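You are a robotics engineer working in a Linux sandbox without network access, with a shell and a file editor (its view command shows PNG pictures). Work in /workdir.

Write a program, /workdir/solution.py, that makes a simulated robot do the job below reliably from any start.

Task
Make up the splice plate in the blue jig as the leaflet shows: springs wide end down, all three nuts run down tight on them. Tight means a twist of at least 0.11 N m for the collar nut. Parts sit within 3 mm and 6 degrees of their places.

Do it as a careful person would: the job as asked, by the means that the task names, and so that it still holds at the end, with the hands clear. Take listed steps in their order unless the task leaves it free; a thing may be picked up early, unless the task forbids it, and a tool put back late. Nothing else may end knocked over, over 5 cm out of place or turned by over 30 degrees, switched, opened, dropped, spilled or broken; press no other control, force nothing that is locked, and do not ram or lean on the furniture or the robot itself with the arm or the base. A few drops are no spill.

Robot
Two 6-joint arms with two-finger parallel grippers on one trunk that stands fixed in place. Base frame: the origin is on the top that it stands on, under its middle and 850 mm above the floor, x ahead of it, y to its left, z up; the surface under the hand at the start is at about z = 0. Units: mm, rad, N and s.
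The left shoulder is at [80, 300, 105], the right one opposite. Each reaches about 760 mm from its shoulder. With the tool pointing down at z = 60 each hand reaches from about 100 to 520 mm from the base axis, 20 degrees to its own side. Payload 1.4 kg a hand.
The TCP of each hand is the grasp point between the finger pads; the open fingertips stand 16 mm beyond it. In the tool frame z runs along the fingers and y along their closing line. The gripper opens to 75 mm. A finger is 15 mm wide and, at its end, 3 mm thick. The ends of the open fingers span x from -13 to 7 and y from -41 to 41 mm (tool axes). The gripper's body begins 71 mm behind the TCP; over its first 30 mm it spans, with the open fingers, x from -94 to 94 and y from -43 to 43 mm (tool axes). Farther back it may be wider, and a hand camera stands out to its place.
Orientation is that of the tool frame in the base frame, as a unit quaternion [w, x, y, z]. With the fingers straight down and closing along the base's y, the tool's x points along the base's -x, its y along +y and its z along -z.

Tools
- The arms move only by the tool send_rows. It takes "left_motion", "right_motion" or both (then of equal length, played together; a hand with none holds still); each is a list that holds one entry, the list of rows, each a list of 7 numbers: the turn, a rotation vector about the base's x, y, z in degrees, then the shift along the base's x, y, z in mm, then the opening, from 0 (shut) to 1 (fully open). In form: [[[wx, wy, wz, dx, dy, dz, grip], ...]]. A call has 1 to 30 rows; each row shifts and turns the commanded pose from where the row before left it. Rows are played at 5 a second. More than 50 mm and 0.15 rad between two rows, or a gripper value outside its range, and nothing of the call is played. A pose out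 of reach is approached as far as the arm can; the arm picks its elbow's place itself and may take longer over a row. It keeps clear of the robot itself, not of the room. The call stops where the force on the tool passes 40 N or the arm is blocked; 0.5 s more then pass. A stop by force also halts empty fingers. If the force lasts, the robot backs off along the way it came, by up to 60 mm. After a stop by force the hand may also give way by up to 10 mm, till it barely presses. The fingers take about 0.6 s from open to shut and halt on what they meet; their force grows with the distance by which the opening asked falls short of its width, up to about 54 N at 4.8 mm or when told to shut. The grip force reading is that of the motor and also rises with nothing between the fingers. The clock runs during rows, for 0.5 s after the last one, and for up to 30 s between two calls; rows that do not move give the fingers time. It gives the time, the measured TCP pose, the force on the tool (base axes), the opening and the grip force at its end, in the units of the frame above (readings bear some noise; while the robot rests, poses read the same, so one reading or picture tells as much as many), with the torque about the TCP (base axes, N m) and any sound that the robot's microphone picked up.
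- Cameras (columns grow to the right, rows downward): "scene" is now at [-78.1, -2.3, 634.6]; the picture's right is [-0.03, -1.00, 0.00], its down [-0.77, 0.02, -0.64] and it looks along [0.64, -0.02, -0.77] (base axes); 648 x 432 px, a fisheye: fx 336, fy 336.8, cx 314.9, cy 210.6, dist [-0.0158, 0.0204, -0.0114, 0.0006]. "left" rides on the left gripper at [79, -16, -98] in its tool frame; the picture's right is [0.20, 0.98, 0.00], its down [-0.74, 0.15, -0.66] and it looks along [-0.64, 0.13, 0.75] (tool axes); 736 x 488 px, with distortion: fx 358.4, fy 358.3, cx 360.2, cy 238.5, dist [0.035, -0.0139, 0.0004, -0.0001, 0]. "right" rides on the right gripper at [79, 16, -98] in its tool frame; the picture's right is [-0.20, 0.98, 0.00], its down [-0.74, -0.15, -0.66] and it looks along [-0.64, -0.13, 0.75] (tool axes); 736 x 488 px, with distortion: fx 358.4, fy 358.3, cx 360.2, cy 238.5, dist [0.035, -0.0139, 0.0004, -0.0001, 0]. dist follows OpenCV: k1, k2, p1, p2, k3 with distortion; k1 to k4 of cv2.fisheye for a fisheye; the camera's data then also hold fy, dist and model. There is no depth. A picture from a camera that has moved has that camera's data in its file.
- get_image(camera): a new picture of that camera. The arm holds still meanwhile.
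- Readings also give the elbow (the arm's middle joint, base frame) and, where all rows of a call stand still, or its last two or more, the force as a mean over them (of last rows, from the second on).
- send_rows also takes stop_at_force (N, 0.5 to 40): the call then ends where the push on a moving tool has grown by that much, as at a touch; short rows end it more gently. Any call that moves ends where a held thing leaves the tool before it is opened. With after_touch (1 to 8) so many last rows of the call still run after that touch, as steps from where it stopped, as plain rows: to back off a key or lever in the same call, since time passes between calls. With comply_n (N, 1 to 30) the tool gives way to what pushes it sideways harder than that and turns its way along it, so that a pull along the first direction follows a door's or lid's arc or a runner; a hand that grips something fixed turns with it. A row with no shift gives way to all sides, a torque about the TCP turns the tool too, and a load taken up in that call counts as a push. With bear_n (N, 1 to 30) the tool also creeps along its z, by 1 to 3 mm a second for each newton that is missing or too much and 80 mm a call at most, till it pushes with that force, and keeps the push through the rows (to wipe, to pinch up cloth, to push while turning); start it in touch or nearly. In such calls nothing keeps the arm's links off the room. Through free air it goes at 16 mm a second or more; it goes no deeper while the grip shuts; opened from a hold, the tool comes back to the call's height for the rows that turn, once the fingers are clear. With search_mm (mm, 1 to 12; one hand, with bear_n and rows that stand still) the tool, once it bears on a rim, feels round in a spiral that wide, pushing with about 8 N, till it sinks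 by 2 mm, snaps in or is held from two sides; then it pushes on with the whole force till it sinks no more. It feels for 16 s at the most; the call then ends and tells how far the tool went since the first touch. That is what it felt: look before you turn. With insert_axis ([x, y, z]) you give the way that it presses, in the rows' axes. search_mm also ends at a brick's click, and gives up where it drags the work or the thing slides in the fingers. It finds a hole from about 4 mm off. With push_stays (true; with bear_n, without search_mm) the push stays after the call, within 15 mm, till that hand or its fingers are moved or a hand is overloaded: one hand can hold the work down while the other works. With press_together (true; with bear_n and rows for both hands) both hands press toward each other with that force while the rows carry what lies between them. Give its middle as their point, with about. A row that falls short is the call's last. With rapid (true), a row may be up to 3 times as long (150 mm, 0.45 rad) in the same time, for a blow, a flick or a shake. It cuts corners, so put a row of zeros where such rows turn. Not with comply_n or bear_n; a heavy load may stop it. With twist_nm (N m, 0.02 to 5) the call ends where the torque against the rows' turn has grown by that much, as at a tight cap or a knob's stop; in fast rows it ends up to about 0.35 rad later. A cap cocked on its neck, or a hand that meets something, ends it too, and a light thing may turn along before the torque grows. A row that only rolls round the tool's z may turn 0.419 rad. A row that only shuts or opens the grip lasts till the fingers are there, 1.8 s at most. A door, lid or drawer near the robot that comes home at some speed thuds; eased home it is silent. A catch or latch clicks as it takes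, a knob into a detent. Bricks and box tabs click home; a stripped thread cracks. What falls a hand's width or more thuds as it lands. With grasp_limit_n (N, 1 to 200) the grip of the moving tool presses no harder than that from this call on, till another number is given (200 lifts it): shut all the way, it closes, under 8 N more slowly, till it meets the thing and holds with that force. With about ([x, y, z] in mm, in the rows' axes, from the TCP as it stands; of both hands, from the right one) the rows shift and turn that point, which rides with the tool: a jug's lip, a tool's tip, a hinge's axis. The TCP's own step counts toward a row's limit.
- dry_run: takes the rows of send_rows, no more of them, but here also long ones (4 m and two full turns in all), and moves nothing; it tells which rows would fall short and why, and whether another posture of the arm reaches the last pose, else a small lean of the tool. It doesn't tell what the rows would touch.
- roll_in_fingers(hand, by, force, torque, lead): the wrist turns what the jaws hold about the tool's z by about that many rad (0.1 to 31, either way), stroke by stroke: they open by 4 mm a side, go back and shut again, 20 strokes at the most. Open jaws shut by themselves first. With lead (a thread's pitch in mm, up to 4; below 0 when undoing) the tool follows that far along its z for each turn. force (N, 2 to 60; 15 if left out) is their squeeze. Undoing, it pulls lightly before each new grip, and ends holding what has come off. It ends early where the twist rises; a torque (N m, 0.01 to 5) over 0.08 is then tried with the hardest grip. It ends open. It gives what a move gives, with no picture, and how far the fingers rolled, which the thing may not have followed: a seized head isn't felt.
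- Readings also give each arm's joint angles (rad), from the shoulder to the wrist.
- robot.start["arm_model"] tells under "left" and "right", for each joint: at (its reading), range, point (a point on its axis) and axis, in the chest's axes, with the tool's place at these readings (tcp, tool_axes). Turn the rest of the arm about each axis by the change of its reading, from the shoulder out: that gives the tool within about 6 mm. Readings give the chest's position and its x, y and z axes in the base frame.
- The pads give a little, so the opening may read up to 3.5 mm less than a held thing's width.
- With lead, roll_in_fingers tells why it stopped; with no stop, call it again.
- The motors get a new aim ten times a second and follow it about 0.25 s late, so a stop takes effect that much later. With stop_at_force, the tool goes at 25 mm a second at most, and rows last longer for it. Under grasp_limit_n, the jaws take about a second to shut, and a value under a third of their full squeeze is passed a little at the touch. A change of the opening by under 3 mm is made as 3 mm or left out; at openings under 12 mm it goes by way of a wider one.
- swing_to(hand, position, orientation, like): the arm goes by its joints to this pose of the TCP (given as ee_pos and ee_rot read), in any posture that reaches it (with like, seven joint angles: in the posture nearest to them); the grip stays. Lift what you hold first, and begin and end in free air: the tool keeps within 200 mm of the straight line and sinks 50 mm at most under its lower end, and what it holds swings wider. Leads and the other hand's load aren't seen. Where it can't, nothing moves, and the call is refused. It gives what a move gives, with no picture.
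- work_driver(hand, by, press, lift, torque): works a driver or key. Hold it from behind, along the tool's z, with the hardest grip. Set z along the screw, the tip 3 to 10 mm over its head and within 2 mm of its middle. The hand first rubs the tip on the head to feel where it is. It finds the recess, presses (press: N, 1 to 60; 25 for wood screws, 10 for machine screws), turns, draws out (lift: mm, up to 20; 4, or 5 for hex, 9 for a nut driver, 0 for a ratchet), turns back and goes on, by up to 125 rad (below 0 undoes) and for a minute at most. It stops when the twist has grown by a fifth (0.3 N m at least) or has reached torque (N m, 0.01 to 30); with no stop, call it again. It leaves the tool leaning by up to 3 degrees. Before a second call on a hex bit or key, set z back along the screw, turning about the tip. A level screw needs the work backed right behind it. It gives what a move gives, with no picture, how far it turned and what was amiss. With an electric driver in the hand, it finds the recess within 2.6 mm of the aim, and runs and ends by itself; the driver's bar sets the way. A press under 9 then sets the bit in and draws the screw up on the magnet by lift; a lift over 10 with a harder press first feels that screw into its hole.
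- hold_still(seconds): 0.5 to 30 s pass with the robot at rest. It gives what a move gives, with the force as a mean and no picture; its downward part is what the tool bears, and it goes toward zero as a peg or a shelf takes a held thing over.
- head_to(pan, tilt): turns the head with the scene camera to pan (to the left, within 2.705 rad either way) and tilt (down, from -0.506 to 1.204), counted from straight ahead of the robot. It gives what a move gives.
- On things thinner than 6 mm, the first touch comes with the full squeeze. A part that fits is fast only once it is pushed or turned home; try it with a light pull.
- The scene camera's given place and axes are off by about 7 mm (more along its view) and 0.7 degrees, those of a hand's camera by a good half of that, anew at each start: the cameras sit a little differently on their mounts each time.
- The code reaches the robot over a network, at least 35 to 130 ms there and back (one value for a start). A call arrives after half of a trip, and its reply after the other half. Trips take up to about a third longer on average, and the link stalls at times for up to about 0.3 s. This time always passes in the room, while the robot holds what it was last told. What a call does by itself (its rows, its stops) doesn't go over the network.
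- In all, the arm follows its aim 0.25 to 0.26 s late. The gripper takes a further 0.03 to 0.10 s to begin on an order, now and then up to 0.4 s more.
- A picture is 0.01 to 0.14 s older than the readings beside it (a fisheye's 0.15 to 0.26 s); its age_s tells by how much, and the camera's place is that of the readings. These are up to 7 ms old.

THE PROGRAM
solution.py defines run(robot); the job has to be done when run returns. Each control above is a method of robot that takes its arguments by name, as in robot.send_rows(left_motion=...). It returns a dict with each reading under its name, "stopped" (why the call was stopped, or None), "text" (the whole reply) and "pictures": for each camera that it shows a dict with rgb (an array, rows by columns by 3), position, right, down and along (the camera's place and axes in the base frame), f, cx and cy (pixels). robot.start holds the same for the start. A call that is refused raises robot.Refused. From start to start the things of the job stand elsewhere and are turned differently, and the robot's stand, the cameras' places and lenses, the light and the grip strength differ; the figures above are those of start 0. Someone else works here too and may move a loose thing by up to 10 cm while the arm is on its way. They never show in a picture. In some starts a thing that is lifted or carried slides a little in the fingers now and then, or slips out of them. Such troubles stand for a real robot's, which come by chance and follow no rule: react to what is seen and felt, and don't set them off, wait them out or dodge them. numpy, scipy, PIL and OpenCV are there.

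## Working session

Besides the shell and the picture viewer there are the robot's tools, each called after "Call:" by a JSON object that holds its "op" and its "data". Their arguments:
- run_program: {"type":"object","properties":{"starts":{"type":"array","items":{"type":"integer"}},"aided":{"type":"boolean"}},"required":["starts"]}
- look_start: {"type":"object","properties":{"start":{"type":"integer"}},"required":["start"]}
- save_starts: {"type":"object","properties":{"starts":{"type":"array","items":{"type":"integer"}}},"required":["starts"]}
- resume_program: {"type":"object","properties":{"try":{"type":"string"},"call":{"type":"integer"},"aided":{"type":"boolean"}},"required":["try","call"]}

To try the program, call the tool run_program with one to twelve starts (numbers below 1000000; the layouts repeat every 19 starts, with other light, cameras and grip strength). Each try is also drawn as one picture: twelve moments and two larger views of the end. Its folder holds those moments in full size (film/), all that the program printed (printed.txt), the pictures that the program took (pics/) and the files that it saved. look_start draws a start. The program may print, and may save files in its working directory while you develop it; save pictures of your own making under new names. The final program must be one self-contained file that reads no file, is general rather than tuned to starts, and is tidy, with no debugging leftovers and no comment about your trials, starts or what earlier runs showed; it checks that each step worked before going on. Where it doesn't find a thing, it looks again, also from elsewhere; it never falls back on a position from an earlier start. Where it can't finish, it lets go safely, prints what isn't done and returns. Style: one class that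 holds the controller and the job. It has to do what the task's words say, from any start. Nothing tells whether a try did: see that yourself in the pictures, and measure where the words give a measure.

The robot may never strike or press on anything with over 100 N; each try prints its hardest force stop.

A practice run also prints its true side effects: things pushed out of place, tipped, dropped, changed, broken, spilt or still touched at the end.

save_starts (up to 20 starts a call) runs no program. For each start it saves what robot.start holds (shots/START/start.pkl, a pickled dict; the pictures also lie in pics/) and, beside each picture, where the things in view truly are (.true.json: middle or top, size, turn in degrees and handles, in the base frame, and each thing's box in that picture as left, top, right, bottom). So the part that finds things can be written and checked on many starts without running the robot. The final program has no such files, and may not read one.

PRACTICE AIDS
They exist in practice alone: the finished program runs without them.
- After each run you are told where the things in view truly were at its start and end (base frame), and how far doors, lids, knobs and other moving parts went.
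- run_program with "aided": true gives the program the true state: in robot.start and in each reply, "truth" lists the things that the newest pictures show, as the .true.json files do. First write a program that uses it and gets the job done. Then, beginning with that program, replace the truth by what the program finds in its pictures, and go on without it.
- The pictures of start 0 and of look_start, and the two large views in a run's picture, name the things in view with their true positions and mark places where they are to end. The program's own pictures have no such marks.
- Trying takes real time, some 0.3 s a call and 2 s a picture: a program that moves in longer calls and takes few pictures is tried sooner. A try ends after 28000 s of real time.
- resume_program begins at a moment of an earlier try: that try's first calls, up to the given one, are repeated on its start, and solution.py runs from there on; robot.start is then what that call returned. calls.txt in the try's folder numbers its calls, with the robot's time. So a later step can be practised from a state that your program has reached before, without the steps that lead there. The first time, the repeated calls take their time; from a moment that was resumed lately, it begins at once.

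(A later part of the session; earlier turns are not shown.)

```bash
cd /workdir; cat src/30_vision.py src/35_recognise.py
```

```text
# --------------------------------------------------------------------------------------- vision

EDGE_WEIGHT, SIZE_DOUBT = 0.5, 0.013
# The weights of a match for a part that does not stand upright.
FALLEN, PROPPED = 0.95, 0.92


def make_view(picture, pose):
    """A picture with its camera's pose and the maps that outlines are matched against."""
    rgb = np.asarray(picture['rgb'], np.float32)
    log = np.log(cv2.GaussianBlur(rgb, (0, 0), 0.7) + 25)
    gx, gy = cv2.Sobel(log, -1, 1, 0, scale=1 / 8), cv2.Sobel(log, -1, 0, 1, scale=1 / 8)
    energy = (gx * gx + gy * gy).sum(2)
    floor = max(0.02, 3 * np.sqrt(np.median(energy)))
    grain = np.dstack([(gx * gx - gy * gy).sum(2), 2 * (gx * gy).sum(2)]) / (energy + floor ** 2)[..., None]
    return SimpleNamespace(
        pose=pose, log=log, floor=floor, grain=grain, soft_grain=cv2.GaussianBlur(grain, (0, 0), 1.0),
        focal=np.array([picture['f'], picture.get('fy', picture['f'])]),
        centre=np.array([picture['cx'], picture['cy']]),
        dist=np.array(picture.get('dist', np.zeros(5)), float),
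        fisheye=picture.get('model') == 'fisheye', clear=np.ones(log.shape[:2], np.uint8))


def camera_pose(picture):
    axes = np.array([picture['right'], picture['down'], picture['along']], float).T
    return pose_of(picture['position'], Rotation.from_matrix(axes).as_matrix())


def project(view, points):
    """The pixels of points; those far outside the field of view land outside the picture."""
    local = apply(inverse(view.pose), points)
    x, y = (local[..., i] / np.maximum(local[..., 2], 1.0) for i in (0, 1))
    r2 = x * x + y * y
    if view.fisheye:
        radius = np.sqrt(r2) + 1e-9
        angle = np.arctan(radius)
        gain = angle * np.polyval(np.r_[view.dist[3::-1], 1], angle ** 2) / radius
        return np.stack([x * gain, y * gain], -1) * view.focal + view.centre
    k1, k2, p1, p2, k3 = view.dist
    x, y, r2 = np.clip(x, -5, 5), np.clip(y, -5, 5), np.minimum(r2, 2.5)
    gain = 1 + r2 * (k1 + r2 * (k2 + r2 * k3))
    return np.stack([x * gain + 2 * p1 * x * y + p2 * (r2 + 2 * x * x),
                     y * gain + p1 * (r2 + 2 * y * y) + 2 * p2 * x * y], -1) * view.focal + view.centre


def back_project(view, pixel, height):
    """The point at this height that a hand camera sees at a pixel."""
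    matrix = np.array([[view.focal[0], 0, view.centre[0]], [0, view.focal[1], view.centre[1]], EZ])
    ideal = cv2.undistortPoints(np.array([[pixel]], float), matrix, view.dist).ravel()
    ray = view.pose[:3, :3] @ np.r_[ideal, 1]
    return view.pose[:3, 3] + ray * (height - view.pose[2, 3]) / min(ray[2], -1e-3)


def sample(image, pixels):
    """The image's values at a two-dimensional array of pixels; zero outside the image."""
    return cv2.remap(image, pixels.astype(np.float32), None, cv2.INTER_LINEAR)


def in_sight(view, pixels):
    column, row = np.round(pixels).astype(int).T
    height, width = view.clear.shape
    inside = (column > 3) & (column < width - 4) & (row > 3) & (row < height - 4)
    inside[inside] = view.clear[row[inside], column[inside]] > 0
    return inside


def blueness(view):
    return np.clip((view.log[..., 2] - np.maximum(view.log[..., 0], view.log[..., 1]) - 0.08) / 0.25, 0, 1)


def greenness(view):
    red, green, blue = np.moveaxis(view.log, -1, 0)
    return np.clip(np.minimum(green - red - 0.05, green - blue + 0.03) / 0.12, 0, 1)


def steeliness(view):
    warmth = np.clip((view.log[..., 0] - view.log[..., 2] - 0.25) / 0.2, 0, 1)
    return (1 - np.max([greenness(view), blueness(view), warmth], 0)) * view.clear


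def trace(view, edges):
    """The edge points in sight, with their pixels and the edges' normals in the picture."""
    pixels = project(view, edges[:, :3])
    seen = in_sight(view, pixels)
    edges, pixels = edges[seen], pixels[seen]
    along = unit(project(view, edges[:, :3] + 0.5 * edges[:, 3:]) - pixels)
    return edges, pixels, np.c_[-along[:, 1], along[:, 0]]


def grain_match(grain, pixels, normals):
    """For each row of pixels, how well the picture's edges run across the normals (-1 to 1)."""
    values = sample(grain, pixels)
    return values[..., 0] * (normals[:, 0] ** 2 - normals[:, 1] ** 2) + values[..., 1] * 2 * normals.prod(1)


def support(view, edges):
    """How well the edges in sight match the picture: in the mean, and in their worst direction."""
    shown, pixels, normals = trace(view, edges)
    if len(shown) < 8:
        return 0.0, 0.0
    match = grain_match(view.grain, pixels[None], normals)[0]
    weights = (circle(1, 0, 16)[:8, :2] @ normals.T) ** 4
    return np.array([match.mean(), (weights @ match / (weights.sum(1) + 1)).min()]) * min(1, 0.3 + len(shown) / len(edges))


def find_edges(view, edges, reach, shade=None):
    """Seeks the picture's edge across each edge point, within reach pixels.

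    With a shade map the edge must be a step of that map, down toward the right of its direction.
    Returns the points, the distances to the edges found and their gradients by the points' places.
    """
    edges, pixels, normals = trace(view, edges)
    if len(edges) == 0:
        return np.zeros((0, 3)), np.zeros(0), np.zeros((0, 3))
    points = edges[:, :3]
    gradient = np.stack([((project(view, points + 0.2 * axis) - pixels) * normals).sum(1) / 0.2
                         for axis in np.eye(3)], -1)
    offsets = np.arange(-reach - 1.0, reach + 1.1, 0.5 if reach < 6 else 1.0)
    across = pixels[:, None] + offsets[:, None] * normals[:, None]
    image = view.log if shade is None else shade[..., None]
    ahead, aside = 0.8 * normals[:, None], normals[:, None, ::-1] * [1.1, -1.1]
    rise = sum(sample(image, across + k * aside + ahead) - sample(image, across + k * aside - ahead)
               for k in (-1, 0, 1)) / 4.8
    if shade is None:
        strength, least = np.linalg.norm(rise, axis=2), view.floor
    else:
        strength, least = -np.sign((np.cross(edges[:, 3:], EZ) * gradient).sum(1))[:, None] * rise, 0.08
    before, peak, after = strength[:, :-2], strength[:, 1:-1], strength[:, 2:]
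    merit = (np.minimum(peak, 3 * least) * ((peak > before) & (peak >= after) & (peak > least))
             * np.exp(-0.5 * (offsets[1:-1] / (0.7 * reach)) ** 2))
    rows = np.flatnonzero(merit.max(1) > 0)
    best = merit[rows].argmax(1)
    a, b, c = before[rows, best], peak[rows, best], after[rows, best]
    distance = offsets[best + 1] + 0.5 * (offsets[1] - offsets[0]) * (a - c) / (a - 2 * b + c)
    return points[rows], distance, gradient[rows]


def solve_step(found, origin, stiffness, offset, scale):
    """The robust step about origin that brings points onto their edges, and its information.

    The prior has this stiffness (inverse covariance) and lies at minus offset.
    """
    points, distance, gradient = (np.concatenate(column) for column in zip(*found))
    jacobian = np.c_[gradient, np.radians(np.cross(points - origin, gradient))]
    step = np.zeros(6)
    for _ in range(5):
        weight = EDGE_WEIGHT / max(scale, 1) ** 2 / (1 + ((distance - jacobian @ step) / scale) ** 2) ** 2
        information = jacobian.T * weight @ jacobian
        step = np.linalg.solve(information + stiffness, jacobian.T * weight @ distance - stiffness @ offset)
    return step, information


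def fit_pose(views, edges_of, pose, prior, stiffness, reaches=(4, 3, 2, 2)):
    """Refines a pose so that edges_of(view, pose) lies on the pictures' edges."""
    for reach in reaches:
        found = [find_edges(view, edges_of(view, pose), reach) for view in views]
        step, _ = solve_step(found, pose[:3, 3], stiffness, step_between(prior, pose), reach / 2.5)
        pose = nudged(pose, step)
    return pose


def spread(*sigmas, axes=np.eye(3)):
    """The stiffness of a prior with these standard deviations of shift and turn along the axes."""
    frame = np.kron(np.eye(2), axes)
    return frame @ np.diag(1 / np.square(sigmas)) @ frame.T


def best_shifts(view, edges, shifts, grain, count=1):
    """The shifts of a set of edges that match the picture best, each with its match."""
    shown, pixels, normals = trace(view, edges)
    if len(shown) < max(8, 0.3 * len(edges)):
        return []
    middle = shown[:, :3].mean(0)
    flow = np.stack([project(view, shown[:, :3] + axis) - pixels for axis in np.eye(3)])
    far = project(view, middle + shifts) - project(view, middle)
    near = shifts @ (project(view, middle + np.eye(3)) - project(view, middle))
    moved = pixels + np.tensordot(shifts, flow, 1) + (far - near)[:, None]
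    match = grain_match(grain, moved, normals).mean(1)
    best = []
    for _ in range(count):
        index = match.argmax()
        best.append((match[index], shifts[index]))
        match[np.linalg.norm(shifts - shifts[index], axis=1) < 3] = -1
    return best


def shift_grid(radius, step, axes=(EX, EY)):
    line = np.arange(-radius, radius + 1e-6, step) if radius else np.zeros(1)
    grid = np.stack(np.meshgrid(*[line] * len(axes)), -1).reshape(-1, len(axes))
    return grid[np.linalg.norm(grid, axis=1) <= radius + step / 2] @ np.array(axes)


def part_edges(view, kind, pose, screen=None):
    """The edges of a part at this pose that the view's camera can see."""
    eye = apply(inverse(pose), view.pose[:3, 3])
    edges = kind.edges(eye)
    if kind is not SPRING:
        edges = unhidden(edges, eye, kind.solid, 45)
    edges = placed(pose, edges)
    return edges if screen is None else unhidden(edges, view.pose[:3, 3], screen, 70)


def mean_over(image, region):
    return cv2.filter2D(image, -1, region / region.sum())


def plan_search(view, shades, corners, height, yaws, match_of):
    """The best match and the pose of a flat pattern in maps of a picture, laid out as seen from above."""
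    cell = 3.0
    xs, ys = (np.arange(low, high, cell) for low, high in zip(*corners))
    pixels = project(view, np.stack(np.meshgrid(xs, ys, [height], indexing='ij'), -1)[:, :, 0])
    maps, line = [sample(shade, pixels) for shade in shades], np.arange(-55, 56) * cell
    patch = np.stack(np.meshgrid(line, line, [0], indexing='ij'), -1)[:, :, 0]
    best = (0.0, np.eye(4))
    for yaw in yaws:
        match = match_of(patch @ turn(EZ, yaw), *maps)
        row, column = np.unravel_index(match.argmax(), match.shape)
        if match[row, column] > best[0]:
            best = (match[row, column], pose_of((xs[row], ys[column], 0), turn(EZ, yaw)))
    return best


def jig_in(view):
    """How well a picture from afar shows the jig (1 at best), and its frame within the robot's."""
    def match_of(points, blue, green):
        outside = box(points, 36, 135, -99, 99)
        frames = np.min([box(points, 20, 30, -99, 99, y=y) for y in POCKETS], 0) < 0
        ring = (outside > 3) & (outside < 18)
        return ((mean_over(blue, (outside < 0) & ~frames) - mean_over(blue, ring) - mean_over(blue, frames) / 2)
                * np.sqrt(np.clip(mean_over(green, ring), 0, 1)))

    return plan_search(view, (blueness(view), greenness(view)), ((0, -900), (800, 900)), JIG_TOP - 4,
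                       range(-45, 46, 3), match_of)


def plate_in(view, height):
    """How well a picture shows a long steel slab at this height, and its pose."""
    def match_of(points, steel):
        outside = box(points, 125, 24, -99, 99)
        return mean_over(steel, outside < 0) - mean_over(steel, (outside > 3) & (outside < 15))

    match, pose = plan_search(view, [steeliness(view)], ((-200, -560), (290, 560)), height + PLATE.height,
                              range(0, 180, 3), match_of)
    return match, shifted(pose, EZ * height)


def busy_spots(view):
    """Points about the board where the picture has strong edges in all directions, the busiest first."""
    strong = np.clip((np.linalg.norm(view.grain, axis=2) - 0.45) / 0.3, 0, 1) * view.clear
    grain = view.grain * strong[..., None]
    busy = (cv2.GaussianBlur(np.linalg.norm(grain, axis=2), (0, 0), 11)
            - np.linalg.norm(cv2.GaussianBlur(grain, (0, 0), 11), axis=2))
    peaks = np.argwhere((busy > 0.1) & (busy == cv2.dilate(busy, np.ones((31, 31)))))
    spots = [back_project(view, peak[::-1], 20.0) for peak in sorted(peaks, key=lambda peak: -busy[tuple(peak)])]
    eye = view.pose[:3, 3]
    return [spot for spot in spots if np.linalg.norm(spot - eye) < 350 and about_board(spot) < 0
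            and spot[0] < BOARD_X[1] and leaflet_solid(np.linspace(spot, eye, 20)).min() > 0]


def well_seen(view, points):
    """Which of these points a picture shows from near by and with room round them."""
    eye = view.pose[:3, 3]
    framed = np.all([in_sight(view, project(view, points + shift)) for shift in [*shift_grid(25, 25), EZ * 45]], 0)
    unscreened = leaflet_solid(np.linspace(points, eye, 20)).min(0) > 0
    return framed & unscreened & (np.linalg.norm(points - eye, axis=1) < 300)


def hull_mask(view, things):
    """The part of a picture that these things take up."""
    mask = np.zeros_like(view.clear)
    for thing in things:
        cv2.fillConvexPoly(mask, cv2.convexHull(project(view, points_on(thing)).round().astype(np.int32)), 1)
    return mask


def hushed(view, edges, things):
    """A view in which these known edges and things count for nothing."""
    edges, _, normals = trace(view, edges)
    ends = [project(view, edges[:, :3] + along * edges[:, 3:]).round().astype(int).tolist() for along in (-2, 2)]
    explained = cv2.dilate(hull_mask(view, things), np.ones((7, 7), np.uint8)).astype(np.float32)
    sectors = np.round(np.arctan2(normals[:, 1], normals[:, 0]) * 8 / np.pi) % 8
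    for sector in np.unique(sectors):
        band = np.zeros_like(view.clear)
        for index in np.flatnonzero(sectors == sector):
            cv2.line(band, ends[0][index], ends[1][index], 1, 6)
        alike = unit(view.grain) @ [np.cos(sector * np.pi / 4), np.sin(sector * np.pi / 4)]
        explained = np.maximum(explained, band * np.clip((alike - 0.4) / 0.4, 0, 1))
    grain = (view.grain * (1 - explained[..., None])).astype(np.float32)
    return SimpleNamespace(**{**vars(view), 'grain': grain, 'soft_grain': cv2.GaussianBlur(grain, (0, 0), 1.0)})


def resting(view, kind, rotation, spot, height):
    """The pose of a part that lies at this height, with its middle where the camera sees the spot."""
    pose = pose_of((0, 0, 0), rotation)
    pose[2, 3] = height - lowest(kind, pose)
    centre, ray = middle(kind, pose), spot - view.pose[:3, 3]
    return shifted(pose, spot + ray * (centre[2] - spot[2]) / ray[2] - centre)


def refined(view, kind, pose, sigmas, screen=None, axes=np.eye(3)):
    """A part fitted to the picture from a near pose, with how well it matches (1 at best)."""
    centre = pose_of(EZ * kind.height / 2)

    def edges_of(_view, centred):
        return part_edges(view, kind, centred @ inverse(centre), screen)

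    prior, stiffness = pose @ centre, spread(*sigmas, axes=axes)
    pose = fit_pose([view], edges_of, prior, prior, stiffness)
    match = np.mean(support(view, edges_of(view, pose)))
    # A picture tells the distance only by the size, which blur falsifies: lean on the prior for it.
    ray = pose[:3, 3] - view.pose[:3, 3]
    pull = stiffness[:3, :3] @ ray
    pose = shifted(pose, ray * (pull @ (prior - pose)[:3, 3]) / (pull @ ray + 1 / SIZE_DOUBT ** 2))
    return SimpleNamespace(kind=kind, pose=pose @ inverse(centre), match=match, failures=0)


def matches(view, kind, poses, shifts, screen=None):
    """Each pose at the one of these shifts that suits the picture best, the best first."""
    found = [(match, shifted(pose, shift)) for pose in poses
             for match, shift in best_shifts(view, part_edges(view, kind, pose, screen), shifts, view.soft_grain)]
    return [pose for _, pose in sorted(found, key=lambda item: -item[0])]


def best_of(things):
    return max(things, key=lambda thing: thing.match, default=NOTHING)


def best_fit(view, kind, poses, shifts, sigmas, screen=None, axes=np.eye(3)):
    """The best fit of a part near one of these poses, shifted by one of these shifts."""
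    return best_of(refined(view, kind, pose, sigmas, screen, axes)
                   for pose in matches(view, kind, poses, shifts, screen)[:3])


def is_bare_board(view, thing):
    """Whether the picture shows mostly the green board where a thing should be."""
    return cv2.mean(greenness(view), hull_mask(view, [thing]))[0] > 0.62


def can_rest(kind, pose, height, ground):
    """Whether the ground has this height under a part, and leaves room for it."""
    foot = np.r_[middle(kind, pose)[:2], height - 1]
    return ((ground(foot + shift_grid(6, 6)) < 0).any() and (ground(foot + shift_grid(9, 9) + EZ * 3) > 0).any()
            and ground(apply(pose, skin(kind.edges))).min() > -6.5)


def fits_on(view, kind, roughs, heights, ground, weight):
    """A part fitted from rough poses, set on each of the heights where it can rest; its match is weighted."""
    for rough, height in product(roughs, heights):
        pose = resting(view, kind, rough[:3, :3], middle(kind, rough), height)
        if can_rest(kind, pose, height, ground):
            tilt = 0.5 if lean_of(pose) % 180 == 0 else 8 if weight == PROPPED else 3
            thing = refined(view, kind, pose, (3, 3, tilt / 4 + 0.7, tilt, tilt, 15))
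            thing.pose = resting(view, kind, thing.pose[:3, :3], middle(kind, thing.pose), height)
            thing.match, thing.weight, thing.rough, thing.height = thing.match * weight, weight, rough, height
            points = points_on(thing)
            propped = ground(points[points[:, 2] > height + 6]).min(initial=99) < 5.5
            if ground(points).min() > -6.5 and (propped or weight != PROPPED):
                yield thing


def polished(view, thing, ground):
    """A fitted part after a finer search round it."""
    kind, owns = thing.kind, (0, 90, 180, 270) if thing.kind is SPRING else (0, 30) if thing.kind is NUT else [0]
    poses = [resting(view, kind, turn(EZ, yaw) @ thing.rough[:3, :3] @ turn(EZ, own), middle(kind, thing.pose),
                     thing.height) for yaw, own in product((-30, -15, -6, 0, 6, 15, 30), owns)]
    roughs = matches(view, kind, poses, shift_grid(6, 0.8))[:3]
    return best_of([thing, *fits_on(view, kind, roughs, [thing.height], ground, thing.weight)])


def recognise(view, spot, kinds, ground, reach=20):
    """The part of one of these kinds that lies at a spot in the picture, in whatever way."""
    around = spot * [1, 1, 0] + shift_grid(36, 9)
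    uneven = any(np.ptp(np.sign(ground(around + EZ * (height + 2)))) for height in GROUND_HEIGHTS)
    families = ([(kind, kind.attitudes[0], 1.0) for kind in kinds]
                + [(kind, family, FALLEN) for kind in kinds for family in kind.attitudes[1:]]
                + [(kind, family, PROPPED) for kind in kinds for family in kind.propped if uneven])
    found = []
    for kind, rotations, weight in families:
        if weight == 1 or best_of(found).match < 0.72:
            poses = [resting(view, kind, rotation, spot, BOARD_TOP) for rotation in rotations]
            roughs = matches(view, kind, poses, shift_grid(reach + kind.height / 2.5, 1.5))[:2]
            found.append(best_of(fits_on(view, kind, roughs, GROUND_HEIGHTS, ground, weight)))
    least = max(0.2, best_of(found).match - 0.2)
    found = sorted((thing for thing in found if thing.match > least), key=lambda thing: -thing.match)[:5]
    found = [polished(view, thing, ground) for thing in found if not is_bare_board(view, thing)]
    # Of fits that match about as well, the one that accounts for more of the picture's edges is right.
    strong = np.clip((np.linalg.norm(view.grain, axis=2) - 0.45) / 0.3, 0, 1) * view.clear
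    covered = [strong[hull_mask(view, [thing]) > 0].sum() + 1 for thing in found]
    merits = [thing.match + 0.3 * cover / max(covered) for thing, cover in zip(found, covered)]
    return found[np.argmax(merits)] if found else NOTHING


def find_plate(view):
    """The plate where it lies level in a picture."""
    found = []
    for height in (BATTEN_TOP, STRIP_TOP, BOARD_TOP, FRAME_TOP):
        match, pose = plate_in(view, height)
        if match > 0.35:
            poses = [nudged(pose, np.r_[0, 0, 0, 0, 0, yaw]) for yaw in (-3, 0, 3)]
            plate = best_fit(view, PLATE, poses, shift_grid(13, 1), (3, 3, 1, 0.7, 0.7, 15))
            if plate.kind and abs(fixtures_solid(apply(plate.pose, PLATE_UNDERSIDE)).min()) < 3:
                found.append(plate)
    return best_of(found)
```

```bash
cd /workdir; cat src/40_arm.py src/50_job.py src/55_motion.py
```

```text
# ------------------------------------------------------------------------------------------ arm
# Joint angles: azimuth, shoulder, elbow bend, wrist pitch, wrist yaw, roll.

SHOULDER_OUT, SHOULDER_UP, UPPER_ARM, FOREARM, WRIST_LINK = 20.0, 105.0, 264.05, 252.2, 74.0
ELBOW_KINK = np.radians(13.77)
WRIST_IN_TOOL = np.array([-43.0, 0.0, -167.0])
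JOINT_LOW = np.radians([-140, -85, 14, -86, -86, -116])
JOINT_HIGH = np.radians([140, 115, 158, 86.5, 86, 116])
DOWN = np.diag([-1.0, 1.0, -1.0])
STILL = np.zeros(6)
TUCKED = np.radians([-19, 95, 78, 0])
TRAVEL_HEIGHT, APPROACH = 100.0, 55.0
STRIDE, PRESS, MOST_LAG, TOUCH = 2.5, 4.0, 6.0, 6.0
SURVEY = ((-40, 130), (-20, 310), (100, 440), (190, 340), (50, 0),
          (-40, -130), (-20, -330), (100, -250), (110, -430), (200, -340))
SWINGS, HEADINGS = (0, 55, -55), range(0, 360, 30)


def arm_points(base, joints):
    """The elbow, the wrist's pitch joint and the wrist's centre."""
    azimuth, shoulder, bend, pitch = joints[:4]
    slopes = shoulder + np.array([0, bend, bend + ELBOW_KINK + pitch])
    lengths = np.array([UPPER_ARM, FOREARM, WRIST_LINK])
    out = SHOULDER_OUT + np.cumsum(lengths * np.sin(slopes))
    return np.c_[base[0] + out * np.cos(azimuth), base[1] + out * np.sin(azimuth),
                 SHOULDER_UP + np.cumsum(lengths * np.cos(slopes))]


def spin(axis, angle):
    cos, sin, (i, j) = np.cos(angle), np.sin(angle), ((axis + 1) % 3, (axis + 2) % 3)
    matrix = np.eye(3)
    matrix[i, i], matrix[i, j], matrix[j, i], matrix[j, j] = cos, -sin, sin, cos
    return matrix


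def tool_pose(base, joints):
    rotation = (spin(2, joints[0]) @ spin(1, joints[1:4].sum() + ELBOW_KINK)
                @ spin(0, joints[4]) @ spin(2, joints[5]))
    return pose_of(arm_points(base, joints)[2] - rotation @ WRIST_IN_TOOL, rotation)


def joints_for(base, pose):
    """The joint angles for a tool pose; beyond reach the elbow comes out straight."""
    wrist = apply(pose, WRIST_IN_TOOL) - [base[0], base[1], SHOULDER_UP]
    azimuth = np.arctan2(wrist[1], wrist[0])
    local = spin(2, -azimuth) @ pose[:3, :3]
    slope = np.arctan2(local[0, 2], local[2, 2]) % (2 * np.pi)
    out = np.hypot(*wrist[:2]) - SHOULDER_OUT - WRIST_LINK * np.sin(slope)
    up = wrist[2] - WRIST_LINK * np.cos(slope)
    bend = np.arccos(np.clip((out ** 2 + up ** 2 - UPPER_ARM ** 2 - FOREARM ** 2) / (2 * UPPER_ARM * FOREARM), -1, 1))
    shoulder = np.arctan2(out, up) - np.arctan2(FOREARM * np.sin(bend), UPPER_ARM + FOREARM * np.cos(bend))
    return np.array([azimuth, shoulder, bend, slope - shoulder - bend - ELBOW_KINK,
                     np.arcsin(np.clip(-local[1, 2], -1, 1)), np.arctan2(local[1, 0], local[1, 1])])


def pointing(yaw, lean=0.0, sway=0.0):
    """The tool's rotation: fingers down, leaning away from the camera and swayed along their closing line."""
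    return spin(2, np.radians(yaw)) @ DOWN @ spin(1, -np.radians(lean)) @ spin(0, np.radians(sway))


def joint_errors(joints, errors):
    """How far the true joint angles are from those read: six offsets, and four joints' sag."""
    slopes = np.cumsum(joints[1:4]) + [0, 0, ELBOW_KINK]
    lever = np.sin(slopes)
    sag = [0, lever[0] + 0.7 * lever[1] - 1, lever[1] - 1 + 0.4 * lever[2], lever[2], np.sin(joints[4]), 0]
    return np.radians(errors[:6] + np.r_[0, errors[6:10], 0] * sag)


ERROR_SIGMAS = np.r_[1.2, 2.0, 2.5, 2.5, 2.0, 3.0, 0.8, 0.8, 0.8, 0.8, 1.5, 1.5, 1.5]


# ------------------------------------------------------------------------------------------ job

class SpliceJob:
    """Drives both arms through the leaflet's steps, checking each with the hand cameras."""

    def __init__(self, robot):
        self.robot = robot
        self.troubles = (RuntimeError, ValueError, cv2.error, robot.Refused)
        self.reading = robot.start
        self.stand = np.eye(4)
        self.state = np.zeros(3 + 2 * len(ERROR_SIGMAS))
        self.covariance = np.diag(np.r_[12.0, 12.0, 2.0, ERROR_SIGMAS, ERROR_SIGMAS] ** 2)
        self.arms = []
        for index, side in enumerate(('left', 'right')):
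            first = 3 + index * len(ERROR_SIGMAS)
            arm = SimpleNamespace(side=side, base=np.array(robot.start['arm_model'][side]['point'][0][:2]),
                                  errors=slice(first, first + len(ERROR_SIGMAS)), trim=np.eye(4), grip=1.0,
                                  calibrated=False, held=None, parked=False, last_view=pose_of(EZ * 999))
            arm.mount = inverse(self.read_pose(arm)) @ camera_pose(robot.start['pictures'][side])
            self.arms.append(arm)
        self.loose, self.fitted, self.lost_at = [], [], None

    # ------------------------------------------------------------------ readings and calibration

    def read_pose(self, arm):
        w, x, y, z = self.reading[f'{arm.side}_ee_rot']
        return pose_of(self.reading[f'{arm.side}_ee_pos'], Rotation.from_quat([x, y, z, w]).as_matrix())

    def opening(self, arm):
        return self.reading[f'{arm.side}_width']

    def footing(self, state):
        """The robot's base frame within the jig's frame."""
        return pose_of((*state[:2], 0), spin(2, np.radians(state[2]))) @ self.stand

    def modelled(self, arm, joints, state):
        errors = state[arm.errors]
        true = tool_pose(arm.base, joints + joint_errors(joints, errors))
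        return self.footing(state) @ true @ pose_of(errors[10:])

    def tool(self, arm):
        """Where the tool truly is."""
        return arm.trim @ self.modelled(arm, joints_for(arm.base, self.read_pose(arm)), self.state)

    def joints_at(self, arm, pose):
        """The joint readings at which the tool truly has this pose."""
        errors = self.state[arm.errors]
        true = joints_for(arm.base, inverse(arm.trim @ self.footing(self.state)) @ pose @ pose_of(-errors[10:]))
        return true - joint_errors(true - joint_errors(true, errors), errors)

    def look(self, arm):
        """Takes a picture with the hand's camera and corrects the arm's model by what is fixed in it."""
        picture = self.robot.get_image(camera=arm.side)['pictures'][arm.side]
        arm.trim = np.eye(4)
        view = make_view(picture, arm.mount)
        self.mask_gripper(view, self.opening(arm))
        view.arm = arm
        self.register(view)
        arm.last_view = view.tool
        return view

    @staticmethod
    def mask_gripper(view, opening):
        """Marks what the gripper hides in a view whose pose is still that in the tool frame."""
        rail = [(x, y, z) for x in (10, -95) for y in (-opening / 2 - 26, opening / 2 + 26) for z in (-57, -68)]
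        solids = [finger_corners(opening, side)[:, i:i + 2].reshape(-1, 3)
                  for side in (-1, 1) for i in range(len(FINGER_Z) - 1)]
        for corners in solids + [rail]:
            cv2.fillConvexPoly(view.clear, cv2.convexHull(project(view, corners).round().astype(np.int32)), 0)
        view.clear = cv2.erode(view.clear, np.ones((9, 9), np.uint8))

    def calibrate_mount(self, arm, pictures):
        """Finds how the camera sits on the hand from pictures of the open fingers; tells whether it did."""
        edges = finger_edges(self.opening(arm))
        views = [make_view(picture, arm.mount) for picture in pictures]
        grain = cv2.GaussianBlur(np.mean([view.grain for view in views], 0), (0, 0), 1.2)
        right, down, along = arm.mount[:3, :3].T
        _, shift = max((best_shifts(views[0], edges, shift_grid(11, 0.5, (right, down)) + depth * along, grain)[0]
                        for depth in np.arange(-12, 12.1, 3)), key=lambda best: best[0])
        fingers = fit_pose(views, lambda view, pose: placed(pose, edges), pose_of(shift), np.eye(4),
                           spread(5, 5, 5, 0.3, 0.3, 0.3), (4, 3, 2, 2, 2))
        if max(support(view, placed(fingers, edges))[0] for view in views) < 0.4:
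            return False
        arm.mount = inverse(fingers) @ arm.mount
        return True

    def register(self, view):
        """Sets the view's pose by the jig and the board in it: one Kalman update of the arm's model."""
        arm = view.arm
        joints = joints_for(arm.base, self.read_pose(arm))
        expected = self.modelled(arm, joints, self.state)
        slopes = np.zeros((6, len(self.state)))
        for index in [0, 1, 2, *range(arm.errors.start, arm.errors.stop)]:
            changed = self.modelled(arm, joints, self.state + 0.01 * np.eye(len(self.state))[index])
            slopes[:, index] = step_between(expected, changed) / 0.01
        doubt = slopes @ self.covariance @ slopes.T + np.diag(np.square([1.0, 1.0, 1.0, 0.3, 0.3, 0.3]))
        stiffness = np.linalg.inv(doubt)
        view.pose = expected @ arm.mount
        eye, solid = view.pose[:3, 3], self.screen(arm, expected)
        board = unhidden(board_edges(), eye, solid, 300)
        border, fine = unhidden(blue_edges(eye), eye, solid, 60), unhidden(jig_edges(), eye, solid, 60)
        blue, green = blueness(view), greenness(view)
        widest = np.clip(4 * np.sqrt(np.trace(doubt[:3, :3])), 20, 60)
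        tool = expected
        for reach in [*np.geomspace(widest, 5, 2 + int(widest / 10)), 3, 2, 2]:
            sets = (((border, blue), (board, green)) if reach > 4 else ((fine, None), (board, None)))
            found = [find_edges(view, edges, reach, shade) for edges, shade in sets]
            found = [(points, distance, -gradient) for points, distance, gradient in found]
            step, information = solve_step(found, tool[:3, 3], stiffness, step_between(expected, tool), reach / 2.5)
            tool = nudged(tool, step)
            view.pose = tool @ arm.mount
        view.anchored = support(view, fine)[0] > 0.4
        if arm.calibrated or view.anchored:
            gain = self.covariance @ slopes.T
            self.state = self.state + gain @ stiffness @ step_between(expected, tool)
            self.covariance -= gain @ information @ np.linalg.inv(np.eye(6) + doubt @ information) @ gain.T
            arm.trim = tool @ inverse(self.modelled(arm, joints, self.state))
        view.tool = self.tool(arm)
        view.pose = view.tool @ arm.mount
        view.opening = self.opening(arm)

    def screen(self, arm, tool, but=None):
        """The solid of all that is known to hide things from a hand's camera."""
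        things = [(thing.kind, thing.pose) for thing in self.fitted if thing is not but]
        if arm.held and arm.held is not but:
            things.append((arm.held.kind, tool @ arm.held.pose))

        def solid(points):
            return np.min([jig_solid(points), leaflet_solid(points) - 4]
                          + [kind.solid(apply(inverse(pose), points)) - 1 for kind, pose in things], 0)
        return solid

    # ------------------------------------------------------------------------------------ motion

    def play(self, arm, steps, **options):
        """Plays steps of the tool in the base frame; tells whether they all ran before a twist ended them."""
        rows = [[*map(float, step[3:]), *map(float, step[:3]), float(arm.grip)] for step in steps]
        for first in range(0, len(rows), 30):
            self.reading = self.robot.send_rows(**{f'{arm.side}_motion': [rows[first:first + 30]]}, **options)
            stopped = self.reading['stopped']
            if arm.held and (self.opening(arm) < arm.held.width - 6 or 'left the tool' in (stopped or '')):
                name, arm.held, self.lost_at = arm.held.kind.name, None, self.tool(arm)[:3, 3]
                raise RuntimeError(f'the {name} slipped out of the fingers')
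            if stopped and 'twist_nm' in options and ('twist' in stopped or 'torque' in stopped):
                return False
            if stopped:
                raise RuntimeError(f'the {arm.side} arm was stopped: {stopped}')
        return True

    def step_to(self, arm, pose):
        return step_between(self.read_pose(arm), tool_pose(arm.base, self.joints_at(arm, pose)))

    def glide(self, arm, pose, pace=20.0, rest=0):
        """Moves the tool straight to a pose, by pace mm a row."""
        step = self.step_to(arm, pose)
        count = int(max(np.linalg.norm(step[:3]) / pace, np.linalg.norm(step[3:]) / min(pace / 2, 8))) + 1
        self.play(arm, [step / count] * count + [STILL] * rest)

    def settle(self, arm, pose, within=0.7, tries=5):
        """Works off what friction and sag leave between the tool and a pose."""
        for _ in range(tries):
            step = self.step_to(arm, pose)
            miss = max(np.linalg.norm(step[:3] * [1, 1, 0.6]), 1.5 * np.linalg.norm(step[3:]))
            if miss < within:
                break
            if miss > 8:
                self.glide(arm, pose, 8, rest=1)
            else:
                self.play(arm, [step * max(0.55, 1 - 1 / miss), STILL])

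    def sweep(self, arm, *poses):
        """Moves through poses with all joints turning evenly."""
        joints, path = joints_for(arm.base, self.read_pose(arm)), []
        for pose in poses:
            goal = self.joints_at(arm, pose)
            path += [tool_pose(arm.base, joints + share * (goal - joints)) for share in np.linspace(0, 1, 61)]
            joints = goal
        steps, last = [], path[0]
        for pose in path:
            step = step_between(last, pose)
            if np.linalg.norm(step[:3]) > 25 or np.linalg.norm(step[3:]) > 4.5 or pose is path[-1]:
                steps.append(step)
                last = pose
        self.play(arm, steps + [STILL])

    def set_opening(self, arm, width, **options):
        arm.grip = np.clip(width / FULL_OPENING, 0, 1)
        self.play(arm, [STILL] * 3, **options)

    def push(self, arm, way):
        """The force with which the tool presses along a way."""
        return -way @ self.footing(self.state)[:3, :3] @ self.reading[f'{arm.side}_wrist_force']

    def advance(self, arm, goal, way=-EZ, gate=None, free=0.0, press=False):
        """Feels the tool along a way to a pose, and tells how many mm short of it it was stopped.

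        The line is held until the gate, that many mm before the goal; from there the parts guide it.
        The strides are longer while more than free mm are left. The push is let off unless it is to press.
        """
        lag, waits, least, heading = 0.0, 0, np.inf, np.r_[way @ self.footing(self.state)[:3, :3], 0, 0, 0]
        left = (goal[:3, 3] - self.tool(arm)[:3, 3]) @ way
        while left > 0.6:
            aside = 0.55 * self.step_to(arm, shifted(goal, -left * way))
            ahead = max(min(STRIDE, 0.85 * left), min(8.0, 0.7 * (left - free)) if free else 0)
            if gate is not None and left - ahead < gate:
                if left > gate - 0.7 and np.linalg.norm(aside[:3]) > 0.35 and waits < 4:
                    ahead, waits = max(0.0, left - gate - 0.5), waits + 1
                elif left < gate - 3:
                    aside *= 0.3
            self.play(arm, [aside + ahead * heading])
            now = (goal[:3, 3] - self.tool(arm)[:3, 3]) @ way
            lag, left, least = max(0.0, lag + ahead - (left - now)), now, min(least + 0.5, self.push(arm, way))
            if lag > MOST_LAG or (self.push(arm, way) > least + TOUCH and lag > 1):
                if not press:
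                    self.play(arm, [-0.8 * lag * heading])
                break
        return left

    def roll(self, arm, start, degrees, pace, sink=0.0, **options):
        """Turns the tool from a pose about the upright through its TCP; tells whether it got all the way."""
        path = [tool_pose(arm.base, self.joints_at(arm, nudged(start, share * np.r_[0, 0, -sink, 0, 0, degrees])))
                for share in np.linspace(0, 1, 2 + int(abs(degrees) / pace))]
        return self.play(arm, [step_between(*pair) for pair in zip(path, path[1:])] + [STILL], **options)
```

```bash
cd /workdir; cat src/60_plan.py src/65_moves.py
```

```text
    # ---------------------------------------------------------------------------------- planning

    def fixed_room(self, points):
        """How near points come to the leaflet, the jig, the wooden rests, the bench's clutter or the robot."""
        robot = [tube(points - self.base_of(arm), 52, -99, 0, 170) for arm in self.arms]
        return np.min([leaflet_solid(points) - 7, jig_solid(points) - 0.5, rests_solid(points) - 1,
                       clutter_solid(points), *robot])

    def parts_about(self, but):
        """Points on all the parts but one."""
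        return np.vstack([EZ * -999] + [points_on(thing) for thing in without(self.loose + self.fitted, but)])

    def ground(self, points):
        """The solid of all that a part may lie on or against."""
        plates = [box(apply(inverse(thing.pose), points), 125, 24, -99, PLATE.height)
                  for thing in self.loose + self.fitted if thing.kind is PLATE]
        feet = [box(points - self.base_of(arm), 42, 105, -99, 99) for arm in self.arms]
        return np.min([fixtures_solid(points), leaflet_solid(points), clutter_solid(points), *plates, *feet], 0)

    def room(self, poses, opening, load=None, but=None):
        """The room that a hand and its load have at these poses, and their height over the board or bench."""
        cloud = np.array([apply(pose, self.outline(opening, load)) for pose in poses])
        spare, parts = self.fixed_room(cloud), self.parts_about(but)
        for pose in poses:
            near = apply(inverse(pose), parts[np.linalg.norm(parts - pose[:3, 3], axis=1) < 190])
            spare = min(spare, hand_solid(near, opening).min(initial=99) - 1.5)
            if load:
                spare = min(spare, load.kind.solid(apply(inverse(load.pose), near)).min(initial=99))
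        return spare, board_solid(cloud).min()

    def strain(self, arm, pose):
        """How awkward a pose is for the arm's joints; infinite beyond their limits."""
        joints = self.joints_at(arm, pose)
        slack = np.degrees(np.minimum(joints - JOINT_LOW, JOINT_HIGH - joints))
        if slack.min() < 0:
            return np.inf
        links = apply(self.footing(self.state), arm_points(arm.base, joints))
        if leaflet_solid(np.vstack([np.linspace(*links[:2], 6), links[2]])).min() < 48:
            return np.inf
        return np.clip(np.array([5, 5, 25, 4, 5, 12]) - slack, 0, None) @ [1, 1, 0.6, 1.5, 1, 0.5]

    def eased(self, arm, pose):
        """The pose, leant outward about the fingertips and drawn in, as far as the arm's joints demand."""
        for _ in range(12):
            joints = self.joints_at(arm, pose)
            outward, aside, _ = (self.footing(self.state)[:3, :3] @ spin(2, joints[0])).T
            excess = np.degrees(joints[3] - JOINT_HIGH[3]) + 1
            if excess > 0.1:
                pose = backed(nudged(backed(pose, -FINGER_TIP), np.r_[0, 0, 0, -excess * aside]), FINGER_TIP)
            elif joints[2] < JOINT_LOW[2] + 0.03:
                pose = shifted(pose, -5 * outward)
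            else:
                break
        return pose

    @staticmethod
    def outline(opening, load):
        """Points on a hand and on its load, in the tool frame."""
        return np.vstack([hand_points(round(opening))] + ([points_on(load)] if load else []))

    def free_way(self, arm, poses):
        """The least room on the way through these poses when the joints turn evenly."""
        joints = [self.joints_at(arm, pose) for pose in poses]
        way = [arm.trim @ self.modelled(arm, angles, self.state) for start, end in zip(joints, joints[1:])
               for angles in np.linspace(start, end, 3 + int(np.abs(end - start).max() / 0.05))[1:-1]]
        return min(self.room(way, max(self.opening(arm), arm.grip * FULL_OPENING), arm.held))

    def lifted(self, arm, pose):
        """The pose raised till the hand and its load pass over all that stands on the board."""
        bottom = apply(pose, self.outline(self.opening(arm), arm.held))[:, 2].min()
        return self.eased(arm, shifted(pose, EZ * max(0.0, TRAVEL_HEIGHT - bottom)))

    def tucked(self, arm, pose):
        """A pose near the arm's own base, in the same direction and with the same roll."""
        joints = self.joints_at(arm, pose)
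        return self.modelled(arm, np.r_[joints[0], TUCKED, joints[5]], self.state)

    def route(self, arm, goal):
        """Takes the hand to a pose in free air, round the leaflet if need be."""
        def ways_out(pose):
            high = self.lifted(arm, pose)
            back = shifted(high, EX * min(0.0, max(-130.0, 10 - high[0, 3])))
            return [[], [high], [high, back], [high, back, self.tucked(arm, back)], [high, self.tucked(arm, high)]]

        if gap(self.tool(arm), goal) > 80:
            arm.trim = np.eye(4)
        start, goal, best = self.tool(arm), self.eased(arm, goal), (-np.inf, None)
        needed = min(self.room([start, goal], self.opening(arm), arm.held))
        needed = min(12.0, needed - 0.2 * abs(needed))
        for way in sorted((out + back[::-1] for out, back in product(ways_out(start), ways_out(goal))), key=len):
            if best[0] < needed and all(self.strain(arm, pose) < np.inf for pose in way):
                best = max(best, (self.free_way(arm, [start, *way, goal]), way), key=lambda found: found[0])
        if best[0] < min(0.0, needed) - 3:
            raise RuntimeError(f'there is no free way for the {arm.side} arm')
        self.sweep(arm, *best[1], goal)

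    def park(self, arm):
        if not arm.parked:
            self.route(arm, self.modelled(arm, np.r_[np.sign(arm.base[1]) * 0.7, TUCKED, 0], self.state))
            arm.parked = True

    def travel(self, arm, goal):
        """Takes the hand to a pose in free air, with the other one out of its way."""
        self.park(*without(self.arms, arm))
        arm.parked = False
        self.route(arm, goal)

    def vantage(self, arm, point, distance, swing=0.0):
        """The cost and the pose of the best view of a point, turned by about swing from straight on."""
        aim = apply(arm.mount, distance * unit(np.array([0, -0.33, 1])))
        ahead = bearing(point - apply(self.footing(self.state), [*arm.base, 0]))
        best = (np.inf, None)
        for cost, yaw, lean in sorted((abs(yaw - swing) / 10 + abs(lean) / 3, yaw, lean)
                                      for yaw in range(-90, 91, 15) for lean in range(-20, 51, 10)):
            if cost >= best[0]:
                break
            rotation = pointing(ahead + yaw, lean)
            pose = pose_of(point - rotation @ aim, rotation)
            cost += self.strain(arm, pose)
            sight = np.linspace(point, apply(pose, arm.mount[:3, 3]), 20)
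            if cost < best[0] and leaflet_solid(sight).min() > 5:
                if apply(pose, hand_points(FULL_OPENING))[:, 2].min() > 75 and self.room([pose], FULL_OPENING)[0] > 12:
                    best = (cost, pose)
        return best

    # ------------------------------------------------------------------------------ getting ready

    def find_jig(self):
        """Draws both hands back and finds the jig with the head's camera."""
        for arm in self.arms:
            pose = self.read_pose(arm)
            joints = joints_for(arm.base, pose)
            self.glide(arm, shifted(pose, EX * min(0.0, 240 - pose[0, 3])), 30)
            self.sweep(arm, tool_pose(arm.base, np.r_[np.sign(arm.base[1]) * 0.7, TUCKED, joints[5]]))
            arm.parked = True
        best = (0.0, None)
        for pan in (0.2, 0.8, -0.5):
            self.reading = self.robot.head_to(pan=pan, tilt=0.9)
            self.reading = self.robot.hold_still(seconds=0.5)
            picture = self.robot.get_image(camera='scene')['pictures']['scene']
            best = max(best, jig_in(make_view(picture, camera_pose(picture))), key=lambda found: found[0])
            if best[0] > 0.45:
                break
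        if best[0] < 0.15:
            raise RuntimeError('the jig was not found')
        self.stand = inverse(best[1])

    def calibrate(self, arm):
        """Learns how the camera sits on the hand and how far the joints' readings are off."""
        pictures, mounted, good = [self.robot.start['pictures'][arm.side]], False, 0
        near = np.clip(self.base_of(arm)[1], -80, 80)
        for y, distance, swing in ((near / 2, 270, 0), (near, 230, 55), (near, 230, -55), (0, 240, 0), (near, 300, 25)):
            _, pose = self.vantage(arm, np.array([0, y, JIG_TOP]), distance, swing)
            if pose is not None and good < 3:
                if not mounted:
                    pictures.append(self.robot.get_image(camera=arm.side)['pictures'][arm.side])
                    mounted = self.calibrate_mount(arm, pictures)
                self.travel(arm, pose)
                good += self.look(arm).anchored
                arm.calibrated = mounted and good > 0

    # ------------------------------------------------------------------------------ finding parts

    def missing(self, least_match):
        """The kinds of which not all parts are set in, or known with this match and likely to be real."""
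        known = self.fitted + [thing for thing in self.loose if thing.match > least_match and thing.failures < 3]
        return [kind for kind in STEPS if sum(thing.kind is kind for thing in known) < kind.count]

    def note(self, thing):
        """Keeps a thing that was seen, unless something that is better known has its place."""
        if thing.match > FAINT and not any(clash(thing, other) for other in self.fitted):
            rivals = [other for other in self.loose if clash(thing, other)]
            if thing.match > best_of(rivals).match:
                thing.failures = max([other.failures for other in rivals], default=0)
                self.loose = [other for other in self.loose if not clash(thing, other)] + [thing]

    def quiet(self, view, but=None):
        """The view without the fixtures and without the parts that are surely known, but for one."""
        things = self.fitted + [thing for thing in without(self.loose, but) if thing.match > SURE]
        plates = [placed(thing.pose, plate_edges(EZ)) for thing in things if thing.kind is PLATE]
        return hushed(view, np.vstack([fixture_edges(), *plates]),
                      [thing for thing in things if thing.kind is not PLATE])

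    def scan(self, view):
        """Notes the loose parts that a picture shows."""
        if PLATE in self.missing(0.7):
            self.note(find_plate(view))
        kinds, tried = without(self.missing(np.inf), PLATE), [EZ * 999]
        for _ in range(14):
            rest = self.quiet(view)
            spots = [spot for spot in busy_spots(rest) if np.linalg.norm(spot - tried, axis=1).min() > 18]
            if not spots:
                break
            tried.append(spots[0])
            thing = recognise(rest, spots[0], kinds, self.ground)
            shown = in_sight(view, project(view, points_on(thing))).mean() if thing.kind else 0
            if shown > (0.7 if thing.match > SURE else 0.93):
                self.note(thing)

    def inspect_point(self, point, distance, swing=0.0):
        """A picture of a point from the hand that sees it best, or None."""
        views = [(*self.vantage(arm, point, distance, swing), arm) for arm in self.working()]
        _, pose, arm = min(views, key=lambda view: view[0] + 3 * view[2].parked)
        if pose is None:
            return None
        arm.grip = 1.0
        self.travel(arm, pose)
        return self.look(arm)

    def search(self, kinds, least_match, swings=SWINGS):
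        """Looks over the board, first where a part was lost, until all of these kinds are known with this match."""
        points = np.array([(x, y, 20.0) for x, y in (*SURVEY, *product(range(-110, 280, 40), range(-480, 481, 40)))])
        points = points[leaflet_solid(points) > 10]
        if self.lost_at is not None:
            points = points[np.linalg.norm(points - self.lost_at, axis=1).argsort()]
        self.lost_at = None
        for swing in swings:
            unseen = points
            while len(unseen) and any(kind in kinds for kind in self.missing(least_match)):
                view, unseen = self.inspect_point(unseen[0], 270, swing), unseen[1:]
                if view:
                    self.scan(view)
                    unseen = unseen[~well_seen(view, unseen)]

    # ---------------------------------------------------------------------------- choosing a move

    def awkwardness(self, arm, pose, opening, thing):
        """The cost of having the hand at a pose by a thing; infinite where it cannot be there."""
        cost = self.strain(arm, pose)
        if cost == np.inf:
            return cost
        spare, ground = self.room([pose], opening, but=thing)
        return cost + 1.5 * max(0.0, 7 - spare) if min(spare, ground) > 0 else np.inf

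    def grips(self, thing, most_lean=180):
        """The grips that the arms can take on a loose thing, the easiest first."""
        kind, up, tilt, found = thing.kind, thing.pose[2, :3], lean_of(thing.pose), []
        level_line = bearing(up) if 8 < tilt < 172 else 0.0
        for way in kind.holds:
            down, depth = -EZ, way.depth
            if tilt > 60:
                down, depth = -up, min(depth, apply(thing.pose, EZ * way.level)[2] - lowest(kind, thing.pose) - 0.6)
            for yaw, lean in product(np.arange(0, 360, way.step) + level_line * (way.step < 20),
                                     [lean for lean in way.leans if abs(lean) <= most_lean]):
                rotation = pointing(yaw, lean)
                (_, across, along), (x, _, z) = up @ rotation, down @ rotation
                if along < -0.6 and abs(across) < 0.33 and z > 0.3:
                    bite = min(way.bite, (depth - max(FINGER_NEAR * x, FINGER_FAR[-1] * x)) / z)
                    pose = pose_of(EZ * way.level - rotation[:, 2] * (FINGER_TIP - bite), rotation)
                    cost = way.cost + np.degrees(np.arccos(min(-along, 1))) / 5 + 25 * abs(across)
                    if tilt < 60:
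                        # The camera sees a bolt's head best when the fingers close along it.
                        cost += abs(lean) / 12 + 5 * rotation[1, 1] ** 2 if kind is BOLT else abs(lean) / 4
                    for arm in self.working():
                        total = cost + self.detour(arm, thing.pose @ pose)
                        found += [SimpleNamespace(arm=arm, pose=pose, hold=way, yaw=yaw, lean=lean, taking=None,
                                                  opening=way.width + spare, cost=total + extra)
                                  for spare, extra in ((19, 0), (11, 4))]
        return sorted(found, key=lambda grip: grip.cost)

    def detour(self, arm, pose):
        """The cost of turning a hand that is already near to this pose; the most for one that is not."""
        step = step_between(arm.last_view, pose)
        return 6.0 if np.linalg.norm(step[:3]) > 90 else min(6.0, np.linalg.norm(step[3:]) / 4)

    def best_move(self, thing, grips, goals_for):
        """Of the grips the one that is best both to take and to reach one of its goals with; or None."""
        best, onward = (np.inf, None), {}
        for grip in grips:
            if grip.cost >= best[0]:
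                break
            if grip.taking is None:
                pose = thing.pose @ grip.pose
                grip.taking = self.strain(grip.arm, backed(pose, 25)) / 2
                grip.taking += self.awkwardness(grip.arm, pose, grip.opening, thing) if grip.taking < np.inf else 0
            key = (grip.arm.side, id(grip.hold), grip.lean, round(grip.yaw) % thing.kind.repeat)
            if grip.cost + grip.taking < best[0]:
                if key not in onward:
                    onward[key], _ = self.best_goal(grip.arm, thing, inverse(grip.pose), goals_for(grip),
                                                    grip.hold.width + 11)
                best = min(best, (grip.cost + grip.taking + onward[key], grip), key=lambda found: found[0])
        return best[1] and SimpleNamespace(grip=best[1], goals=goals_for(best[1]), direct=False)

    def best_goal(self, arm, thing, held, goals, opening):
        """Of the poses for a part that is held so, the cost of the best and that pose."""
        best = (np.inf, None)
        for cost, goal in goals:
            pose = goal @ inverse(held)
            if cost < best[0] and pose[2, 2] < -0.5:
                roll = self.joints_at(arm, pose)[5]
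                cost += self.strain(arm, shifted(pose, EZ * 12)) / 2 + abs(roll + (1.6 if thing.kind is NUT else 0))
                if cost < best[0]:
                    cost += self.awkwardness(arm, pose, opening, thing)
                best = min(best, (cost, goal), key=lambda found: found[0])
        return best

    @staticmethod
    def seats(kind, place):
        """The like poses of a part as it enters its place, each with its cost."""
        height = max(kind.seat, kind.mouth - 20) + 3
        return [(0.0, pose_of((0, place, height), turn(EZ, yaw + 90))) for yaw in range(0, 360, kind.repeat)]

    def direct_move(self, thing, place):
        """The best move that takes an upright thing straight to a place, or None."""
        kind = thing.kind
        arms = [self.nearest_arm(EY * place)] if kind is NUT else self.arms
        grips = [grip for grip in self.grips(thing, kind.most_lean)
                 if grip.hold.width == kind.holds[0].width and any(grip.arm is arm for arm in arms)]
        return self.best_move(thing, grips, lambda _: self.seats(kind, place))

    def relay_spots(self, thing, place):
        """Free points on the board from which a part can be taken straight to a place, each with its cost."""
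        arm, now = self.nearest_arm(EY * place), thing.pose
        base, parts, spots = self.base_of(arm), self.parts_about(thing), []
        for x, y in product((-66, -20, 30, 190), range(-390, 391, 30)):
            spot = np.array([x, y, BOARD_TOP])
            distance = np.linalg.norm(spot - now[:3, 3])
            spare = min(self.fixed_room(spot + shift_grid(20, 10) + [0, 0, 9]),
                        np.linalg.norm(parts[:, :2] - spot[:2], axis=1).min() - 30)
            if spare > 6 and np.linalg.norm(spot - base) > 170 and (distance > 25 or lean_of(now) > 8):
                strain = self.strain(arm, pose_of(spot + [0, 0, 22], pointing(bearing(spot - base))))
                thing.pose = pose_of(spot)
                if strain < np.inf and self.direct_move(thing, place):
                    spots.append((strain + max(0.0, 25 - spare) / 2 + distance / 60, spot))
                thing.pose = now
        return sorted(spots, key=lambda spot: spot[0])

    def working(self):
        return [arm for arm in self.arms if arm.calibrated]

    def nearest_arm(self, point):
        return min(self.working(), key=lambda arm: np.linalg.norm(point - self.base_of(arm)))

    def base_of(self, arm):
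        return apply(self.footing(self.state), [*arm.base, 0])

    def lay_goals(self, kind, grip, tilts, spots, headings=HEADINGS):
        """Poses on the spots for a gripped part, tilted about the fingers' closing line toward the headings."""
        goals, base = [], self.base_of(grip.arm)
        for (cost, spot), tilt in product([spot for spot in spots if np.linalg.norm(spot[1] - base) < 440][:4], tilts):
            rotation = turn(EY, tilt) @ turn(EZ, -grip.yaw)
            drop = lowest(kind, pose_of((0, 0, 0), rotation))
            for heading in headings:
                pose = pose_of((0, 0, -drop), turn(EZ, heading + 180 * (tilt < 0)) @ rotation)
                goals.append((cost + abs(tilt) / 4, shifted(pose, spot - middle(kind, pose) * [1, 1, 0])))
        return sorted(goals, key=lambda goal: goal[0])

    def stand_up(self, thing, grips, spots):
        """The best move that leaves a thing upright on one of the spots, or None."""
        kind = thing.kind
        return self.best_move(thing, grips, lambda grip: self.lay_goals(kind, grip, kind.rights_from, spots))

    def turn_over(self, thing, grips, spots):
        """A move that leaves a thing on its side, where and how it can then be stood up; or None."""
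        kind, now, tilts = thing.kind, thing.pose, (thing.kind.side, -thing.kind.side)
        for spot, heading in product(spots[:12:2], range(0, 360, 45)):
            move = self.best_move(thing, grips, lambda grip: self.lay_goals(kind, grip, tilts, [spot], [heading]))
            if move:
                thing.pose = move.goals[0][1]
                onward = self.stand_up(thing, self.grips(thing), spots)
                thing.pose = now
                if onward and onward.grip.taking < 12:
                    return move
        return None

    def plan(self, thing, place):
        """The next move for a loose thing: into the jig if it can, else to where it lies better; or None."""
        kind = thing.kind
        move = (lean_of(thing.pose) < 8 or kind in (PLATE, WASHER)) and self.direct_move(thing, place)
        if move:
            move.direct = True
        elif kind is not PLATE:
            grips, spots = self.grips(thing), self.relay_spots(thing, place)
            move = self.stand_up(thing, grips, spots) or (kind.side and self.turn_over(thing, grips, spots))
        return move
```

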